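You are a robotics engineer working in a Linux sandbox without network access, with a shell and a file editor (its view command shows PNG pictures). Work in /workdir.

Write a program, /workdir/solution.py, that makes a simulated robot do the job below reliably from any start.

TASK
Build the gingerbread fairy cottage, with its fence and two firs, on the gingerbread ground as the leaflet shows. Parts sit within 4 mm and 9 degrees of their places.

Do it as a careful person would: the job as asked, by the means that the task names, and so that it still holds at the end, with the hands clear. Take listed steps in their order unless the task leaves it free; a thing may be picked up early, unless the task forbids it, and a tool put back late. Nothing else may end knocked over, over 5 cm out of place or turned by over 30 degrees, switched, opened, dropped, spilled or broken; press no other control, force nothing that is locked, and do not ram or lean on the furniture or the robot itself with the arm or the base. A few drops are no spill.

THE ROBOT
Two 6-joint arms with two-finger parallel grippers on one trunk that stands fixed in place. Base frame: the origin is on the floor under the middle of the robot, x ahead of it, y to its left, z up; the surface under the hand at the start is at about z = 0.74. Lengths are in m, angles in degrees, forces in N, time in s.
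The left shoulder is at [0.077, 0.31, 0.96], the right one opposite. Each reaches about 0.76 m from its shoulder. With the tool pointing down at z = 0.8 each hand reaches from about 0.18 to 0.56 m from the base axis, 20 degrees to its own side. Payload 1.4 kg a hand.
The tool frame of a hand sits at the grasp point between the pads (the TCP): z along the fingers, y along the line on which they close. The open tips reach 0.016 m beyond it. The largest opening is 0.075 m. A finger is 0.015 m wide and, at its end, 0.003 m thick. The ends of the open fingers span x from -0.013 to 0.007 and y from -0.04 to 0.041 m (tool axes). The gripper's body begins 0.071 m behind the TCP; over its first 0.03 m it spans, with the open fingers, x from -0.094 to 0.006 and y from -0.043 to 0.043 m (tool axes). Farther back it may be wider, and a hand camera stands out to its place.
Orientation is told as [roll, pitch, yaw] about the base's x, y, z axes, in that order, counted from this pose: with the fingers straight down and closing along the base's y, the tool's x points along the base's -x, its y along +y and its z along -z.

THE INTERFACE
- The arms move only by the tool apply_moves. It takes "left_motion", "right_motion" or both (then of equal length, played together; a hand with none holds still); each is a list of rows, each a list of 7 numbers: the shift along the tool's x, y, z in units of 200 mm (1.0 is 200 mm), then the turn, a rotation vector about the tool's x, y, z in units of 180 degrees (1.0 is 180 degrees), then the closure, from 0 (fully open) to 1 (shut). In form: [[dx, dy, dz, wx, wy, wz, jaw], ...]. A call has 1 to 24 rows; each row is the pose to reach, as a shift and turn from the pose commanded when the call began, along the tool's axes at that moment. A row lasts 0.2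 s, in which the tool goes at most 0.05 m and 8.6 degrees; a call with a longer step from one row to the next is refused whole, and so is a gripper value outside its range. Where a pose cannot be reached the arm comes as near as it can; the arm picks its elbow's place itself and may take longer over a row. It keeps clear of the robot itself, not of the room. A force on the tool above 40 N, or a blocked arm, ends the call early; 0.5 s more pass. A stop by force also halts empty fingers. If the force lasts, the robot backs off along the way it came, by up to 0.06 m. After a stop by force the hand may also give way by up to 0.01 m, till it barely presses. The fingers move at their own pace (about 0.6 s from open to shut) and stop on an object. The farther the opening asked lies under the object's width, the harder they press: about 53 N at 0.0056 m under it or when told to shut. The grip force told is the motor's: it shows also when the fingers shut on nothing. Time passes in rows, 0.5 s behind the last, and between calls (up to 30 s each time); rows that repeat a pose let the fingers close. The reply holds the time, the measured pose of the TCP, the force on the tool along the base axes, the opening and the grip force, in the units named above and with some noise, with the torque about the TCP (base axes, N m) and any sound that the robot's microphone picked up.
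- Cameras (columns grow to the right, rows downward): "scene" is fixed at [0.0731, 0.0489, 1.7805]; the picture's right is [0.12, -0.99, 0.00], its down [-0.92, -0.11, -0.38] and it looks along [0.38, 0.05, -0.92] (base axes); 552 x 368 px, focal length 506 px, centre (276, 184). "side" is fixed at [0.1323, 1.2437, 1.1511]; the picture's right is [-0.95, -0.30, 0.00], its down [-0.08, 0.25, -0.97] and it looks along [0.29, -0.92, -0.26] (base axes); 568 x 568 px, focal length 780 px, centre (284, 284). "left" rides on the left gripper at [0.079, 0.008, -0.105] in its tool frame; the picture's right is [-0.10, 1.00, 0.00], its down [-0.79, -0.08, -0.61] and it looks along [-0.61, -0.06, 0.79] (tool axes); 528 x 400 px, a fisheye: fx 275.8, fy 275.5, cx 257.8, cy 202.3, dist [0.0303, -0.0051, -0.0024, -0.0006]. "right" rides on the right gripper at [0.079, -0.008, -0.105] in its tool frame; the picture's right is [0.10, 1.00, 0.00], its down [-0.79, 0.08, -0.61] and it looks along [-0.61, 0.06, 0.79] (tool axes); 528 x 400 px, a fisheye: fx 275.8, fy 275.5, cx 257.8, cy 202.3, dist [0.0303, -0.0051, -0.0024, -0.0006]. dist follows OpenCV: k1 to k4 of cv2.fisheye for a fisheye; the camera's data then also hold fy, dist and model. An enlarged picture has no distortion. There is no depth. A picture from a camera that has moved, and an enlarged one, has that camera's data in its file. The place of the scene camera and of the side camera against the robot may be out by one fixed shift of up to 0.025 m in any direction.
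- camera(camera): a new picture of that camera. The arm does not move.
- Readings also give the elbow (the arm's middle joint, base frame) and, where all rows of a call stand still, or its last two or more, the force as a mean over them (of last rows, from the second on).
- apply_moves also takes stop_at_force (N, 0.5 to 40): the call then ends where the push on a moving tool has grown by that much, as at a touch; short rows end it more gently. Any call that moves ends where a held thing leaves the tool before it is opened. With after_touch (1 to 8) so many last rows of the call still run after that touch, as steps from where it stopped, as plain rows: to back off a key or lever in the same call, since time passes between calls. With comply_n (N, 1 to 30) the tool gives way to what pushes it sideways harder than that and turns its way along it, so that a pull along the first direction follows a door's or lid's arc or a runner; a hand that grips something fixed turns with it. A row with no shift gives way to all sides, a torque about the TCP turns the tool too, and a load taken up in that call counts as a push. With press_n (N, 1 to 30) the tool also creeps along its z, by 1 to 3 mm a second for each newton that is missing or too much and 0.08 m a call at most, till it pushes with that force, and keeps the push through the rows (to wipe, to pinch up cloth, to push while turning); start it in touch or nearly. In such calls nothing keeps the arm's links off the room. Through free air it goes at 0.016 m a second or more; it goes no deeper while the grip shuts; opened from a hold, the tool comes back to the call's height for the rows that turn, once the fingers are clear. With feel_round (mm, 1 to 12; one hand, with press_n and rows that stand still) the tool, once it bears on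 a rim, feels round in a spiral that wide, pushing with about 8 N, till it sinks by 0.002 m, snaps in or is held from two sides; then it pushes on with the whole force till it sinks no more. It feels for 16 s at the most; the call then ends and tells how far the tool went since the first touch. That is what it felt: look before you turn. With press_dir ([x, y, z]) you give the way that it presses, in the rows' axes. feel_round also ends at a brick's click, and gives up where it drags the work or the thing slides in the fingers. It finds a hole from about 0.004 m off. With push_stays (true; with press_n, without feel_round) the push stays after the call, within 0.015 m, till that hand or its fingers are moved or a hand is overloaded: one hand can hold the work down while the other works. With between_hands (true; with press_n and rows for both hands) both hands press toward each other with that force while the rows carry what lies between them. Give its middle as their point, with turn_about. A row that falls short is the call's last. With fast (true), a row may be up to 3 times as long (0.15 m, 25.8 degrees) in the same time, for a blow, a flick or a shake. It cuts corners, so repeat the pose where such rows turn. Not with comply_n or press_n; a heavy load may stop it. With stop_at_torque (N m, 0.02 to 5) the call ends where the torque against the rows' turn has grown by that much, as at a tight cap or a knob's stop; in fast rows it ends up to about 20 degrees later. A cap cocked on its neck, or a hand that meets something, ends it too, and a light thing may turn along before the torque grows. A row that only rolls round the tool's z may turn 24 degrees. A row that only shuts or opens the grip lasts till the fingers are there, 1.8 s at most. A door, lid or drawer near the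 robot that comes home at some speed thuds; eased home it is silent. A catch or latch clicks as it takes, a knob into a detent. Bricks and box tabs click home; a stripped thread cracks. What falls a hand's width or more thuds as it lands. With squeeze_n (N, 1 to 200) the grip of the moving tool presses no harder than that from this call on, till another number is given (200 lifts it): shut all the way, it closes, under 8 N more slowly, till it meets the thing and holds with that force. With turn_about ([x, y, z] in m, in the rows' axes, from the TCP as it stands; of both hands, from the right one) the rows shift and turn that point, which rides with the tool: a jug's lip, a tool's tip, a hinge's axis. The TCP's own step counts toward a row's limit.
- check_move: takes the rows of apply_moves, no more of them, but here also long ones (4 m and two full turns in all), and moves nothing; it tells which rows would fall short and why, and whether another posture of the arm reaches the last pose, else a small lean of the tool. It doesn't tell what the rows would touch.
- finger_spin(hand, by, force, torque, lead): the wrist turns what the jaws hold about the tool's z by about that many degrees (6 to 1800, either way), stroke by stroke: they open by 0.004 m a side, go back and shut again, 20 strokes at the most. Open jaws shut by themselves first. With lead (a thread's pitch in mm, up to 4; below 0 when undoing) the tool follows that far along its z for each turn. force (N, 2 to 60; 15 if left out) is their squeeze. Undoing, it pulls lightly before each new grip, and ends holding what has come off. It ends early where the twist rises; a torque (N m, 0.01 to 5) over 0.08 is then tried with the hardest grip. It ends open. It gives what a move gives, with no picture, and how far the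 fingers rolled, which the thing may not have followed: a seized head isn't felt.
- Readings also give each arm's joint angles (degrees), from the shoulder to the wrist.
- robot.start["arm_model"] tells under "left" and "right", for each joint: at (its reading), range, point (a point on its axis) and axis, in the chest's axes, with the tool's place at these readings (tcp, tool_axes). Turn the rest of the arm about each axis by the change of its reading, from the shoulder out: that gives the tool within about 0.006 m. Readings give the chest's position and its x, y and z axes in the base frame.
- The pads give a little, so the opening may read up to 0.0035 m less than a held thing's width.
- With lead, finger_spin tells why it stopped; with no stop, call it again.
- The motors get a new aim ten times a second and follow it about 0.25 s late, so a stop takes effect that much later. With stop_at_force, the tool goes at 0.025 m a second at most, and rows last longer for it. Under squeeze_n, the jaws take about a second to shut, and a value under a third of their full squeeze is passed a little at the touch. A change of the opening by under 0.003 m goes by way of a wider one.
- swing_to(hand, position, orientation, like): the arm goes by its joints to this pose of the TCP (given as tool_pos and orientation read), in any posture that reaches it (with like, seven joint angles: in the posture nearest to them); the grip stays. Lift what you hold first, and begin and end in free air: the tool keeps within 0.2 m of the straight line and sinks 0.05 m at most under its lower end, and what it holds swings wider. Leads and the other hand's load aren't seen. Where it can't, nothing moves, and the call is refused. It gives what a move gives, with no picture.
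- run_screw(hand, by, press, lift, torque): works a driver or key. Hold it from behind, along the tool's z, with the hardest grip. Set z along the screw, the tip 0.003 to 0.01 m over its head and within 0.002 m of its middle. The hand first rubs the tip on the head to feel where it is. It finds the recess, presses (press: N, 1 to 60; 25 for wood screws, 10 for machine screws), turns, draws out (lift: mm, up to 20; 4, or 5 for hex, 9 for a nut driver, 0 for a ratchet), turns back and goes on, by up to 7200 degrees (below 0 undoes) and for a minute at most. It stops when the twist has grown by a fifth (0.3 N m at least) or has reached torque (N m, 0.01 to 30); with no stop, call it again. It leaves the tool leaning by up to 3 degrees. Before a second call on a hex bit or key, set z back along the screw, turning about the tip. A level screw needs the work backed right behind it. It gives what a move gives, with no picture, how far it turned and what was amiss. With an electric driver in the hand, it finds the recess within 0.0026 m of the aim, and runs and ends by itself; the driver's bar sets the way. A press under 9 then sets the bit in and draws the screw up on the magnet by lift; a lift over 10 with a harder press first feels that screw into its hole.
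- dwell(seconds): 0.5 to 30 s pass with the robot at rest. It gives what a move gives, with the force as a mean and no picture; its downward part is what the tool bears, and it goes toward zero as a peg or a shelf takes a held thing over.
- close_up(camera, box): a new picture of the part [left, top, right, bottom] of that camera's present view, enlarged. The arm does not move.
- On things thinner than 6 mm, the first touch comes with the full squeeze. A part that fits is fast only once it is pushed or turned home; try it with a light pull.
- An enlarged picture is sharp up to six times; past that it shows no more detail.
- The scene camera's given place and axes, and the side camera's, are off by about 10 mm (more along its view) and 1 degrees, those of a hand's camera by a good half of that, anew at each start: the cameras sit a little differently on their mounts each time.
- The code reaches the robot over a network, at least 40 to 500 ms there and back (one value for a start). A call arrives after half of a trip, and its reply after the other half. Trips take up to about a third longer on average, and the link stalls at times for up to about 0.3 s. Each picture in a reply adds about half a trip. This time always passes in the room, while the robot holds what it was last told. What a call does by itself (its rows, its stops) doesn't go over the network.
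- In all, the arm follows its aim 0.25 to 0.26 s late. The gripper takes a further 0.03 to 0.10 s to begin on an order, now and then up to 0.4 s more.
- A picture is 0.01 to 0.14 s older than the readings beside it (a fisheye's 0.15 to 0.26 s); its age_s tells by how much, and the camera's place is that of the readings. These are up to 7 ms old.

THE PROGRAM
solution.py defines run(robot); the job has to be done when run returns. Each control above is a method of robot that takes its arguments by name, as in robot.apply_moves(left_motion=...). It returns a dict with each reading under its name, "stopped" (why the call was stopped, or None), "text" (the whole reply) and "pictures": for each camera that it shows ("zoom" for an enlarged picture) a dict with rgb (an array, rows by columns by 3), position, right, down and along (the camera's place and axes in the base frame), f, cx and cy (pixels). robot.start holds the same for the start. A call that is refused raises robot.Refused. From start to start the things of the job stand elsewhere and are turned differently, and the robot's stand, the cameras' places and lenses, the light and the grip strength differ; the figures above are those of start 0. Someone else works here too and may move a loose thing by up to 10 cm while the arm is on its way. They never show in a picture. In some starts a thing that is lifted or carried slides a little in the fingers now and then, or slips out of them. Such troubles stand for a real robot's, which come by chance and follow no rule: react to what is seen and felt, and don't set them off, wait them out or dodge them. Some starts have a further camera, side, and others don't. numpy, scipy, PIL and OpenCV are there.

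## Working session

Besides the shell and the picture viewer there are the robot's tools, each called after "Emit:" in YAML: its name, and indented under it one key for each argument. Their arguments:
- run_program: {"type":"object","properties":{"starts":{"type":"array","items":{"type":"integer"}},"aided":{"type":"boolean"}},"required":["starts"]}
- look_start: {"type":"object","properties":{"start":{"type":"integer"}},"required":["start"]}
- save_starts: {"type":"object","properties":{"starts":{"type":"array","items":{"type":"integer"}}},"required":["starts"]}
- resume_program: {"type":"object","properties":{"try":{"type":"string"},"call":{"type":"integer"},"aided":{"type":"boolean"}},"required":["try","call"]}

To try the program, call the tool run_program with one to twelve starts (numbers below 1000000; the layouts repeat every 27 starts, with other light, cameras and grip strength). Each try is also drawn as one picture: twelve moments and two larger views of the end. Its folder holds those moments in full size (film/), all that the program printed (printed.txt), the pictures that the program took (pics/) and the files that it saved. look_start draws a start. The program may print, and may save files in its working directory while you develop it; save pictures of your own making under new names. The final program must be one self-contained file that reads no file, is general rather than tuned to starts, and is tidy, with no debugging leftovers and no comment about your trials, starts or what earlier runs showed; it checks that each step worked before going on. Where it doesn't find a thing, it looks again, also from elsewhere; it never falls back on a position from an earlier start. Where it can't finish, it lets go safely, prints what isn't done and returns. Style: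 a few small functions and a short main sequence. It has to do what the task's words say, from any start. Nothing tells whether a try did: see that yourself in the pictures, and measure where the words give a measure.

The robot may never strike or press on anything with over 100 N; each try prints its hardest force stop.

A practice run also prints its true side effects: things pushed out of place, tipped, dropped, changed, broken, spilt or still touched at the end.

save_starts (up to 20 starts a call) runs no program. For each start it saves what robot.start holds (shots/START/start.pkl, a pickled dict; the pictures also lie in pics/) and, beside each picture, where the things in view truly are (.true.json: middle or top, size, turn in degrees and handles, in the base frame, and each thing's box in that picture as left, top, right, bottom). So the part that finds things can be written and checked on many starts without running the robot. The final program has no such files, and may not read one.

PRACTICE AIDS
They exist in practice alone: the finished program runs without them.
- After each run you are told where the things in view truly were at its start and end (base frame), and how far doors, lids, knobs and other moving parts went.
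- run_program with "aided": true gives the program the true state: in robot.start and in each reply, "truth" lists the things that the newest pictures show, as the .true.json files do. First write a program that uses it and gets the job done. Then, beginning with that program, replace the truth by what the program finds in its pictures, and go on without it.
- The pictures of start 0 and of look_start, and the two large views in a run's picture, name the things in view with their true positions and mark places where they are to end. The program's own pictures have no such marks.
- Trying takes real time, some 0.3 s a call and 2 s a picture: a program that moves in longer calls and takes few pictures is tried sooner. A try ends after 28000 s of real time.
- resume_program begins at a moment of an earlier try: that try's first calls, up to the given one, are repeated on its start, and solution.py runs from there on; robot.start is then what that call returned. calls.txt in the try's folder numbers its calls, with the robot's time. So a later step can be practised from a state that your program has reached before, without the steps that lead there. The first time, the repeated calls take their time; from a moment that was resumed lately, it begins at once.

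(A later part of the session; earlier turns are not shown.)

```bash
cd /workdir && wc -l src/*.py
```

```text
   90 src/10_geometry.py
  144 src/20_shapes.py
   43 src/25_parts.py
  229 src/30_vision.py
  210 src/40_arm.py
  161 src/50_room.py
  108 src/60_look.py
  116 src/65_find.py
  128 src/70_grips.py
  201 src/80_work.py
 1430 total
```

```bash
cd /workdir && cat src/10_geometry.py src/40_arm.py
```

```text
"""Builds the gingerbread fairy cottage in the order of its leaflet.

Every part is found and measured by fitting its outline and icing to pictures of the hand cameras.
One hand carries a part while the other watches it go into its place.
Lengths are in mm and angles in degrees; a pose is a 4 x 4 matrix, or a stack of them.
"""
import contextlib
import functools

import cv2
import numpy as np
from scipy.ndimage import gaussian_filter1d
from scipy.optimize import least_squares
from scipy.spatial.transform import Rotation

X, Y, Z = np.eye(3)
TABLE, RACKED, RACK, LAWN = 740.0, 746.0, 758.0, 762.0  # heights: table, foot of a racked plate, a rack, the ground
RANDOM = np.random.default_rng(1)


class Trouble(Exception):
    """A step did not work."""


# ---------------------------------------------------------------- poses

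def pose(origin=(0, 0, 0), turn=(0, 0, 0)):
    """The pose with this origin and this rotation vector."""
    origin, turn = np.broadcast_arrays(np.asarray(origin, float), np.asarray(turn, float))
    T = np.zeros(origin.shape[:-1] + (4, 4))
    axes = Rotation.from_rotvec(np.radians(turn).reshape(-1, 3)).as_matrix()
    T[..., :3, :3] = axes.reshape(origin.shape + (3,))
    T[..., :3, 3] = origin
    T[..., 3, 3] = 1
    return T


def spin(axis, angle):
    """The pose turned about X, Y or Z."""
    angle = np.radians(angle)
    i, j = (axis.argmax() + 1) % 3, (axis.argmax() + 2) % 3
    T = np.zeros(np.shape(angle) + (4, 4)) + np.eye(4)
    T[..., i, i] = T[..., j, j] = np.cos(angle)
    T[..., j, i], T[..., i, j] = np.sin(angle), -np.sin(angle)
    return T


def shift(x=0.0, y=0.0, z=0.0):
    return np.array([[1.0, 0, 0, x], [0, 1, 0, y], [0, 0, 1, z], [0, 0, 0, 1]])


def nudge(six):
    """The pose for six numbers: a shift and a rotation vector."""
    return pose(six[..., :3], six[..., 3:])


def inv(T):
    return np.linalg.inv(T)


def gap(A, B):
    """The shift and the rotation vector from pose A to pose B, in A's axes."""
    D = inv(A) @ B
    turn = Rotation.from_matrix(D[..., :3, :3].reshape(-1, 3, 3)).as_rotvec(degrees=True)
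    return np.concatenate([D[..., :3, 3], turn.reshape(D.shape[:-2] + (3,))], -1)


def put(T, points):
    """Points of the frame T, in the frame that T is told in."""
    return points @ np.swapaxes(T[..., :3, :3], -1, -2) + T[..., None, :3, 3]


def norm(v):
    return np.sqrt(np.einsum("...i,...i", v, v))


def unit(v):
    return v / (norm(v)[..., None] + 1e-12)


def grid(*axes):
    """All combinations of the axes' values, one to a row."""
    return np.stack(np.meshgrid(*axes, indexing="ij"), -1).reshape(-1, len(axes))


def thin(rows, count):
    """At most about count of the rows, evenly spread."""
    return rows[::max(1, round(len(rows) / count))]


# ---------------------------------------------------------------- the arms

LIMITS = np.array([[-148, 173], [-88, 118], [34, 175], [-88, 88], [2, 178], [-118, 118]])
UPPER_ARM, FOREARM, KINK = 264, np.hypot(245, 60), np.arctan2(60, 245)
DOWN = spin(Y, 180)
WIDEST = 75
STICK = np.array([0.6, 1, 1.2, 1, 0.9, 0.9])  # how far each joint's aim has to move before the joint follows
LAG = np.array([0.08, 0.3, 0.1, 0.1, 0.2, 0.12])  # how far a slowly moving joint trails its aim


def chain(side, q):
    """The frames of shoulder, elbow, forearm's end, wrist and tool at the joint angles q."""
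    q = np.moveaxis(q, -1, 0)
    shoulder = shift(60, 300 * side, 960) @ spin(Z, -side * q[0]) @ shift(20) @ spin(Y, q[1])
    elbow = shoulder @ shift(z=UPPER_ARM) @ spin(Y, q[2])
    bend = elbow @ shift(-60, 0, 245) @ spin(Y, q[3])
    wrist = bend @ shift(z=74) @ spin(X, side * (90 - q[4]))
    return shoulder, elbow, bend, wrist, wrist @ spin(Z, -side * q[5]) @ shift(44, 0, 166.5)


def joints(side, T):
    """The joint angles for tool poses; too far a pose gives a straight elbow."""
    x, y, z = np.moveaxis(put(T, np.array([[-44, 0, -166.5]]))[..., 0, :] - (60, 300 * side, 960), -1, 0)
    turn = np.arctan2(y, x)
    R = spin(Z, -np.degrees(turn)) @ T
    pitch = np.arctan2(R[..., 0, 2], R[..., 2, 2]) % (2 * np.pi)
    lean, roll = np.arcsin(-R[..., 1, 2].clip(-1, 1)), np.arctan2(R[..., 1, 0], R[..., 1, 1])
    out, up = np.hypot(x, y) - 20 - 74 * np.sin(pitch), z - 74 * np.cos(pitch)
    fold = np.arccos(((out ** 2 + up ** 2 - UPPER_ARM ** 2 - FOREARM ** 2) / (2 * UPPER_ARM * FOREARM)).clip(-1, 1))
    lift = np.arctan2(out, up) - np.arctan2(FOREARM * np.sin(fold), UPPER_ARM + FOREARM * np.cos(fold))
    angles = -side * turn, lift, fold + KINK, pitch - lift - fold - KINK, np.pi / 2 - side * lean, -side * roll
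    return np.degrees(np.stack(angles, -1))


def ease(q):
    """How many degrees the joints keep from their limits."""
    return np.minimum(q - LIMITS[:, 0], LIMITS[:, 1] - q).min(-1)


def box_distance(points, low, high):
    return np.maximum(np.subtract(low, points), points - high).max(-1)


class Hand:
    """The shape of a gripper with its camera, in the tool's frame."""
    middle, radius, covers = np.array([0, 0, -95]), 135, ()
    corners = np.r_[grid((-97, 7), (-45, 45), (-69, -100)), grid((65, 110), (-25, 25), (-95, -150)),
                    grid((-76, -12), (-32, 32), (-205,))]

    def __init__(self, opening):
        self.opening = opening
        self.tips = grid((-7, 7), (-opening / 2 - 3, opening / 2 + 3), (16,))

    def distance(self, points):
        x, y, z = np.moveaxis(points, -1, 0)
        side, back = np.abs(y) - self.opening / 2, np.interp(z, (-62, -47, -26, 16), (-95, -65, -41, -7))
        finger = np.max([x - 7, 0.75 * (back - x), z - 16, -71 - z, -side, side - 3 - 0.15 * (16 - z)], 0)
        motor = np.max([np.hypot(x + 44, y) - 32, z + 100, -205 - z], 0)
        boxes = [box_distance(points, *ends) for ends in (((-97, -45, -100), (7, 45, -69)),
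                 ((65, -25, -150), (110, 25, -95)), ((-44, -15, -145), (65, 15, -120)))]
        return np.min([finger, motor, *boxes], 0)

    def cloud(self):
        points = grid(np.arange(-97, 112, 8), np.arange(-56, 57, 8), np.arange(-200, 17, 8))
        fingers = grid((-6, 6), (-self.opening / 2 - 2, self.opening / 2 + 2), np.arange(16, -40, -5))
        return np.r_[points[np.abs(self.distance(points) + 3) < 4], self.tips, fingers]


@functools.cache
def hand(opening):
    return Hand(opening)


def camera_pose(picture):
    T = pose(np.multiply(picture["position"], 1000))
    T[:3, :3] = Rotation.from_matrix(np.transpose([picture[k] for k in ("right", "down", "along")])).as_matrix()
    return T


class Arm:
    """One arm. q is what its motors read and aim is what they were last told; T is where the tool truly is."""

    def __init__(self, robot, name):
        self.robot, self.name, self.side = robot, name, 1 if name == "left" else -1
        self.offset, self.base = np.zeros(6), np.eye(4)
        self.load = self.grasp = None
        self.bound = np.zeros((0, 4, 4))  # poses of the tool that it is about to take
        self.read(robot.start)
        self.aim, self.opening = self.q, self.width
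        self.lens = robot.start["pictures"][name]
        self.mount = self.told_mount = inv(self.T) @ camera_pose(self.lens)

    def told(self, q):
        return chain(self.side, q)[-1]

    def tool(self, q):
        return self.base @ self.told(q + self.offset)

    def solve(self, T):
        return joints(self.side, inv(self.base) @ T) - self.offset

    @property
    def T(self):
        return self.tool(self.q)

    @property
    def hand(self):
        return hand(round(max(self.opening, self.width)))

    @property
    def grip(self):
        return Grip(self.load.shape, self.grasp, max(self.width + 1, 7))

    def balls(self, q):
        """The middles of balls of 50 mm radius that cover the links."""
        _, elbow, bend, wrist, _ = (self.base @ link for link in chain(self.side, q + self.offset))
        return np.concatenate([put(elbow, np.array([[0, 0, -90], [0, 0, 0], [-60, 0, 70], [-60, 0, 150]])),
                               put(bend, np.array([[0, 0, 0], [-60, 0, 74]])), put(wrist, np.zeros((1, 3)))], -2)

    def read(self, reply):
        told = pose(np.multiply(reply[self.name + "_tool_pos"], 1000))
        told[:3, :3] = Rotation.from_euler("xyz", reply[self.name + "_orientation"], degrees=True).as_matrix()
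        self.note(told @ DOWN)
        self.width, self.squeeze = reply[self.name + "_width"] * 1000, reply[self.name + "_finger_force"]

    def note(self, told):
        self.q = joints(self.side, told)
        if self.load:
            self.load.T = self.T @ inv(self.grasp)

    def anchor(self):
        """Tells the arm to stay where it is, so that its aim is known."""
        self.aim, T = self.q, self.told(self.q)
        angles = Rotation.from_matrix((T @ inv(DOWN))[:3, :3]).as_euler("xyz", degrees=True)
        self.read(self.robot.swing_to(hand=self.name, position=(T[:3, 3] / 1000).tolist(), orientation=angles.tolist()))

    def play(self, path, **options):
        """Plays joint angles, one set to a row."""
        for part in np.array_split(np.asarray(path), -(-len(path) // 24)):
            steps = gap(self.told(self.aim), self.told(part)) / (200, 200, 200, 180, 180, 180)
            rows = np.c_[steps, np.full(len(steps), np.clip(1 - self.opening / WIDEST, 0, 1))]
            reply = self.robot.apply_moves(**{self.name + "_motion": rows.tolist()}, **options)
            self.aim = part[-1]
            self.read(reply)
            halted = reply["stopped"] or next((key for key in reply if "out of reach" in key), None)
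            if halted:
                self.anchor()
            if self.load and (self.width < 2 or "left the tool" in str(halted)):
                lost, self.load = self.load, None
                raise Trouble(f"the {lost.shape.name} slipped out of the {self.name} hand")
            if halted:
                raise Trouble(f"the {self.name} arm was stopped: {halted}")

    def follow(self, path, pace=1.0, rest=0):
        """Goes along close-set joint angles, starting and ending gently."""
        path = np.r_[[self.aim], path]
        T = self.told(path)
        steps = gap(T[:-1], T[1:])
        effort = np.max([norm(steps[:, :3]) / 46, norm(steps[:, 3:]) / 8, np.abs(np.diff(path, axis=0)).max(1) / 12], 0)
        marks = np.r_[0, np.cumsum(effort + 1e-9)]
        rows = np.cumsum([0.5] + [1] * int(marks[-1] / pace) + [0.5] + [0] * rest)
        self.play(np.transpose([np.interp(rows / rows[-1] * marks[-1], marks, column) for column in path.T]))

    def slide(self, T, pace=0.6, rest=0):
        """Takes the tool straight to the pose."""
        start = self.tool(self.aim)
        path = self.solve(start @ nudge(np.linspace(0, gap(start, T), 12)[1:]))
        if ease(path).min() < 0:
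            raise Trouble(f"the {self.name} arm is at the end of its reach")
        self.follow(path, pace, rest)

    def stroke(self, start, end, beyond, trim):
        """Goes slowly from start to end and some mm beyond, so that every joint arrives with its friction taken up.

        trim is added to the joints' aim. Gives how far beyond the end the tool got, and the joints' miss apart from that.
        """
        way = unit(end[:3, 3] - start[:3, 3])
        first, last, far = self.solve(np.array([start, end, pose(way * beyond) @ end]))
        sense = np.where(last - first > -0.02, 1, -1)
        first -= sense * np.maximum(0, STICK - 0.6 * np.abs(last - first))
        self.play(np.r_[[first], np.linspace(first, last, 8), np.linspace(last, far, 4)[1:]] + sense * LAG + trim)
        passed = way @ (self.T - end)[:3, 3]
        return passed, self.solve(pose(way * passed) @ end) - self.q

    def jaws(self, opening, **options):
        self.opening = opening
        self.play([self.aim], **options)

    def clasp(self, width):
        """Shuts the fingers gently, for gingerbread dents. Plates are too thin for a force limit and get a set opening."""
        if width > 10:
            return self.jaws(0, squeeze_n=8)
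        for opening in 4.8, 4.1, 3.4:
            self.jaws(opening + 3.4, squeeze_n=200)
            self.jaws(opening)
            if self.squeeze > 3:
                return

    def photo(self, target, radius):
        """An enlarged picture of a ball of space."""
        x, y, z = put(inv(self.T @ self.mount), target[None])[0]
        size = np.array(self.lens["rgb"].shape[1::-1])
        spot = self.lens["f"] * np.arctan2(np.hypot(x, y), z) * unit(np.array([x, y])) + (self.lens["cx"], self.lens["cy"])
        half = np.clip(self.lens["f"] * np.arctan2(radius, norm(np.array([x, y, z]))), 40, 190)
        spot = spot.clip(half, size - half)
        box = np.r_[spot - half, spot + half].round().tolist()
        picture = self.robot.close_up(camera=self.name, box=box)["pictures"]["zoom"]
        self.note(camera_pose(picture) @ inv(self.told_mount))
        return picture
```

```bash
cd /workdir && cat src/70_grips.py src/80_work.py
```

```text
# ---------------------------------------------------------------- choosing grips

HOVER = 13  # how far a part waits over the first thing that it will meet


class Grip:
    """A pose of the tool on a shape, with the width held there and how awkward it is.

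    Before it grips and after it lets go, the hand has the given opening and stands back along its fingers.
    """

    def __init__(self, shape, T, width, cost=0.0):
        self.T, self.width, self.cost = T, width, cost
        self.opening = min(round(width) + 12, WIDEST)
        x, y, z = put(inv(T), shape.cloud).T
        self.back = 26 - z[(np.abs(x) < 12) & (np.abs(y) < self.opening / 2 + 5)].min(initial=-6)
        self.away = T @ shift(z=-self.back)


def face_grips(shape):
    """Fingers on both faces of a plate, the best few for each direction."""
    body, found = shape.prisms[0], []
    x, y = (grid(np.arange(-72, 73, 4), np.arange(-66, 67, 3)) + shape.middle[:2]).T
    for angle in range(-180, 180, 30) if shape is ROOF else range(-120, 121, 15):
        poses = pose(np.c_[x, y, 0 * x]) @ spin(Z, angle) @ spin(X, 90) @ shift(z=-8)
        cover = (body.rim(put(poses, grid((-6, -3, 0, 3, 6), (0,), (1, 5, 9, 13)))) < -0.5).mean(1)
        poses, cover = poses[cover > 0.6], cover[cover > 0.6]
        behind_tips = np.arange(0, 120, 2)
        depth = ((body.rim(put(poses, grid((0,), (0,), 16 - behind_tips))) < 0) * behind_tips).max(1)
        aside = np.abs(put(inv(poses), shape.middle[None])[:, 0, 0])
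        cost = (1 if shape is ROOF else (angle / 50) ** 2) + aside / 25 + 4 * (1 - cover) + np.abs(depth - 22) / 12
        for flipped in poses, poses @ spin(Z, 180):
            chosen = []
            for k in np.argsort(cost):
                fresh = len(chosen) < 3 and depth[k] < 45 and all(norm((poses[k] - poses[j])[:3, 3]) > 15 for j in chosen)
                if fresh and hand(7).distance(put(inv(flipped[k]), shape.cloud)).min() > -0.1:
                    chosen.append(k)
            found += [Grip(shape, flipped[k], 7, cost[k]) for k in chosen]
    return found


def crosswise_grips(shape, centre, width, depth, leans, cost, corner=5):
    """Fingers that close along y of the centre, come down its z and reach depth beyond it with their lower corner."""
    poses = {lean: spin(Y, lean) @ DOWN @ shift(z=depth - 16 - corner * abs(np.tan(np.radians(lean)))) for lean in leans}
    return [Grip(shape, centre @ spin(Z, flip) @ T, width, cost + (lean / 35) ** 2) for lean, T in poses.items() for flip in (0, 180)]


@functools.cache
def grips(shape):
    """All ways to hold a shape."""
    if shape is ROLL:
        return [grip for along in (-40, -20, 0, 20, 40) for round_about in (-15, 0, 15) for grip in crosswise_grips(
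            shape, shift(z=along) @ spin(Z, round_about) @ spin(X, -90) @ spin(Z, 90), 13, 4, range(-30, 31, 15),
            abs(along) / 25 + abs(round_about) / 10)]
    found = face_grips(shape)
    if shape is ROOF:
        return found + [grip for heading in range(0, 180, 15) for grip in crosswise_grips(
            shape, shift(z=11) @ spin(Z, heading), 18, 5.5, (-35, -24, -12, 0, 12, 24, 35), abs(np.sin(np.radians(heading))))]
    for x, y, heading, width in shape.spans:
        for face in 0, 180:
            found += crosswise_grips(shape, shift(x, y) @ spin(X, face) @ spin(Z, heading + 90), width, 2.5, range(-30, 31, 15), 4)
    for y, width in shape.necks:
        found += crosswise_grips(shape, shift(y=y) @ spin(X, -90) @ spin(Z, 90), width, 6, range(-45, 46, 9), 3, corner=0)
    return found


class Hold:
    """An arm with a grip, and what follows: a place to put the part in, or the hold that takes it over."""

    def __init__(self, arm, grip, cost, then=None):
        self.arm, self.grip, self.cost, self.then = arm, grip, cost, then


def strain(q):
    """How awkward joint angles are; a posture that will not do counts a hundred."""
    slack = np.minimum(ease(q), 80 - np.abs(q[..., 4] - 90))
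    return np.where(slack > 3, 8 / np.maximum(slack, 3), 100)


def holds(room, part, T, rise, ways):
    """The holds that can take or leave a part at the pose T, and raise it by rise."""
    tool, away, found = T @ [grip.T for grip in ways], T @ [grip.away for grip in ways], []
    obstacles, points = room.things(but=[part]), put(T, part.shape.cloud)
    lowest = points[:, 2].min() + (15 if np.ptp(points[:, 2]) > 45 and part.shape is not ROOF else 0)
    for arm in room.arms:
        q = arm.solve(np.stack([tool, away, shift(z=rise / 2) @ tool, shift(z=rise) @ tool], 1))
        effort = strain(q).max(1)
        for k in np.nonzero(effort < 100)[0]:
            fingers = hand(ways[k].opening)
            if put(tool[k], fingers.tips)[:, 2].min() > lowest - 2:
                space = room.clearance(arm, q[k], obstacles, fingers).min()
                if space > 2:
                    found.append(Hold(arm, ways[k], effort[k] + 10 / space, T))
    return found


def takeover(grip, goal):
    """What it costs to hand a part over from a grip to the goal's, or None where the hands would touch."""
    between = inv(grip.T) @ goal.grip.T
    space = hand(grip.opening).distance(put(between, hand(goal.grip.opening).cloud)).min()
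    return 4 + between[2, 2] + 12 / space if space > 5 else None


def plan(room, part, places, entry, whim):
    """The first of the holds that bring a part to one of the places, or None. whim adds chance to the choice."""
    holder, ways = room.holder(part), grips(part.shape)
    if holder:
        ways = ways + [holder.grip]
        starts = {(holder, ways[-1]): 0}
    else:
        starts = {(hold.arm, hold.grip): hold.cost for hold in holds(room, part, part.T, 35, ways)}
    goals = [hold for place in places for hold in holds(room, part, place, entry + HOVER, ways)]
    for _ in range(3):
        for goal in goals:
            goal.cost += goal.grip.cost + whim * RANDOM.random()
        ready = [goal for goal in goals if (goal.arm, goal.grip) in starts]
        if ready:
            return min(ready, key=lambda goal: goal.cost + starts[goal.arm, goal.grip])
        takers, goals = sorted(goals, key=lambda goal: goal.cost), []
        for arm in room.arms:
            choice = [goal for goal in takers if goal.arm is not arm and goal.grip in grips(part.shape)][:20]
            for grip in ways:
                options = [(cost + goal.cost, k) for k, goal in enumerate(choice) if (cost := takeover(grip, goal))]
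                if options:
                    goals.append(Hold(arm, grip, min(options)[0], choice[min(options)[1]]))
    return None


# ---------------------------------------------------------------- handling the parts

def let_go(arm, grip):
    """Opens the fingers and draws them back."""
    arm.load = None
    arm.jaws(grip.opening)
    arm.slide(arm.tool(arm.aim) @ shift(z=-grip.back - 3), pace=0.25, rest=1)


def grasp(room, hold, part, views):
    """Brings the hand to the part, looks at it once more and grips it."""
    arm, grip, expected = hold.arm, hold.grip, part.T
    arm.opening = grip.opening
    room.travel(arm, arm.solve(part.T @ grip.away), rest=1)
    if not measure(room, [part], views + [snap(room, arm, part.centre, part.shape.radius + 15)]):
        raise Trouble(f"the {part.shape.name} is no longer where it was")
    goal, trim = part.T @ grip.T, np.zeros(6)
    if norm(gap(expected @ grip.T, goal) * (1, 1, 1, 1.5, 1.5, 1.5)) > 18:
        raise Trouble(f"the {part.shape.name} has moved")
    try:
        arm.slide(part.T @ grip.away)
        arm.slide(goal @ shift(z=-12), pace=0.25)
        for _ in range(3):
            passed, miss = arm.stroke(goal @ shift(z=-10), goal, 1.5, trim)
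            if passed > -1.5 and norm(gap(goal, arm.T)[:2]) < 2:
                break
            trim += 0.8 * miss
        if passed < -3.5:
            raise Trouble(f"something is in the way of the fingers at the {part.shape.name}")
        held = grip.T @ nudge(gap(goal, arm.T) * (1, 0, 1, 0, 1, 0))
        arm.clasp(grip.width)
        part.squash = np.maximum(part.squash, np.eye(3)[np.abs(held[:3, 1]).argmax()] * max(1.2 / grip.width, 0.04))
        if arm.squeeze < 2 or not grip.width * 0.9 - 4 < arm.width < grip.width + 3:
            raise Trouble(f"the fingers missed the {part.shape.name}")
    except Trouble:
        let_go(arm, grip)
        raise
    return held


def pick(room, hold, part, views):
    arm = hold.arm
    room.park(room.other(arm))
    arm.grasp = grasp(room, hold, part, views)
    arm.load, part.place = part, None
    arm.slide(shift(z=35) @ arm.tool(arm.aim), pace=0.25)


def meeting(room, giver, hold):
    """A posture of the giver in which the other arm can take the part over with its hold."""
    part, taker = giver.load, hold.arm
    turns = Rotation.random(30000, RANDOM.integers(1000)).as_rotvec(degrees=True)
    poses = pose(RANDOM.uniform((260, -120, 880), (500, 160, 1020), (30000, 3)), turns) @ pose(-part.shape.middle)
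    q = np.array([[arm.solve(poses @ grip.T), arm.solve(poses @ grip.away)] for arm, grip in ((giver, giver.grip), (taker, hold.grip))])
    cost = strain(q).max(1).sum(0) + rows_between(giver.q, q[0, 0]) / 20 + rows_between(taker.q, q[1, 0]) / 40
    obstacles = room.things(but=[part])
    for k in np.argsort(cost)[:40]:
        between = norm(giver.balls(q[0, 0, k])[:, None] - taker.balls(q[1, 0, k])).min()
        space = min(room.clearance(giver, q[0, :, k], obstacles).min(), room.clearance(taker, q[1, :, k], obstacles).min())
        if cost[k] < 100 and between > 120 and space > 25:
            return q[0, 0, k]
    raise Trouble("the hands find no place to meet")


def hand_over(room, giver, hold):
    part, taker = giver.load, hold.arm
    room.park(taker)
    room.travel(giver, meeting(room, giver, hold), rest=1)
    views = [snap(room, giver, part.centre, part.shape.radius + 15)]
    vantage(room, taker, [part], part.centre, part.shape.radius + 20, [views[0].T[:3, 3]])
    views.append(snap(room, taker, part.centre, part.shape.radius + 20))
    if not measure(room, [part], views):
        raise Trouble(f"the {part.shape.name} cannot be made out in the hand")
    taker.grasp = grasp(room, hold, part, views)
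    taker.load = part
    let_go(giver, giver.grip)


def watch(room, arm, part, target):
    """Measures a part and the ground with both cameras."""
    views = [snap(room, each, target, part.shape.radius + 45) for each in (room.other(arm), arm)]
    return measure(room, [part, room.ground], views)


def start_in(arm, part, place, entry, trim):
    """Dabs the part lightly at the mouth of its place, a tab with one corner first, until it goes in. Tells if it did."""
    foot = part.shape.prisms[0].loops[0]
    corner = shift(foot[foot[:, 1] == 0, 0].max(initial=0))
    mouth = shift(z=entry) @ place @ (corner @ spin(Z, -2) @ inv(corner) if place[2, 3] < LAWN - 6 else np.eye(4))
    arm.slide(shift(z=10) @ mouth @ arm.grasp)
    for aside in 0, 0, 1, -1:
        aim = mouth @ shift(z=aside) @ arm.grasp
        passed, miss = arm.stroke(shift(z=9) @ aim, aim, 5, trim)
        trim += 0.6 * miss
        if passed > 2:
            return True
    return False


def push_home(arm, part, place, entry, trim):
    """Lowers the part in stages, with a little circling that grows where it sticks. Tells if it got down."""
    height, sway = entry - 5, 1.5
    while sway < 8:
        heights = np.linspace(height, max(height - 14, -4), 9)[1:]
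        turn = np.arange(8) * np.pi / 2.5
        circling = np.c_[np.cos(turn), np.sin(turn)] * sway * np.linspace(1.5, 0, 8)[:, None].clip(0, 1)
        arm.play(arm.solve(pose(np.c_[circling, heights]) @ place @ arm.grasp) + trim)
        over = (part.T - place)[2, 3]
        if heights[-1] == -4 and over < 1.5:
            return True
        height, sway = (height, sway + 2) if over > heights[-1] + 5.4 else (heights[-1], sway)
    return False


def insert(room, arm, part, place, entry):
    """Puts the held part into a place, which is told in the ground's frame, while the other hand watches."""
    def hover():
        return shift(z=entry + HOVER) @ room.ground.T @ place @ arm.grasp

    observer, trim = room.other(arm), np.zeros(6)
    room.park(observer)
    room.travel(arm, arm.solve(hover()))
    target = put(room.ground.T @ place, part.shape.middle[None])[0] + (0, 0, entry / 2)
    arm.bound = room.ground.T @ place @ [arm.grasp, arm.grip.away]
    vantage(room, observer, [part, room.ground], target, part.shape.radius + 45, [(arm.T @ arm.mount)[:3, 3]])
    arm.bound = arm.bound[:0]
    for _ in range(4):
        if not watch(room, arm, part, target):
            raise Trouble(f"the {part.shape.name} cannot be made out over its place")
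        try:
            down = all(step(arm, part, room.ground.T @ place, entry, trim) for step in (start_in, push_home))
            if down and watch(room, arm, part, target) and seated(room, part, place):
                let_go(arm, arm.grip)
                return watch(room, arm, part, target)
        finally:
            if arm.load:
                arm.slide(hover(), pace=0.25, rest=2)
    raise Trouble(f"the {part.shape.name} does not go in")


def twins(shape, place):
    """A place, and the same with the part turned about."""
    return [place, place @ spin(Z if shape is ROOF else Y, 180)]


def seated(room, part, place):
    """Whether a part sits well within the limits of its place."""
    middle = pose(part.shape.middle)
    off = np.array([gap(room.ground.T @ twin @ middle, part.T @ middle) for twin in twins(part.shape, place)])
    off[:, 5] *= part.shape is not ROLL
    return np.any((norm(off[:, :3]) < 3.2) & (norm(off[:, 3:]) < 6))


def build(room, part, place, entry):
    """Brings a part into its place from wherever it is, and tries again where a step does not work."""
    for attempt in range(8):
        try:
            views = [] if room.holder(part) else locate(room, part)
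            if not room.holder(part) and seated(room, part, place):
                break
            hold = plan(room, part, room.ground.T @ twins(part.shape, place), entry, whim=min(attempt, 3))
            if hold is None:
                raise Trouble(f"no hand can bring the {part.shape.name} to its place")
            if not room.holder(part):
                pick(room, hold, part, views)
            while isinstance(hold.then, Hold):
                hand_over(room, hold.arm, hold.then)
                hold = hold.then
            twin = min(twins(part.shape, place), key=lambda twin: norm(gap(room.ground.T @ twin, hold.then)))
            if insert(room, hold.arm, part, twin, entry) and seated(room, part, place):
                break
        except Trouble as trouble:
            print(f"{trouble}; trying again")
    else:
        raise Trouble(f"the {part.shape.name} could not be put in")
    part.place = place


def assemble(room):
    """Follows the leaflet. Of like parts the nearest goes first, to the farthest of their places."""
    for step in LEAFLET:
        if step[0][0] is step[-1][0]:
            step = sorted(step, key=lambda item: -(room.ground.T @ item[1])[0, 3])
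        for shape, place, entry in step:
            loose = [part for part in room.parts if part.shape is shape and part.place is None]
            build(room, min(loose, key=lambda part: part.centre[0]), place, entry)


def run(robot):
    room = Room(robot)
    try:
        for arm in room.arms:
            arm.anchor()
            room.park(arm)
        learn_arms(room, glimpse(robot))
        survey(room)
        assemble(room)
    except Trouble as trouble:
        print(f"Not finished: {trouble}")
    for arm in room.arms:
        room.park(arm)
```

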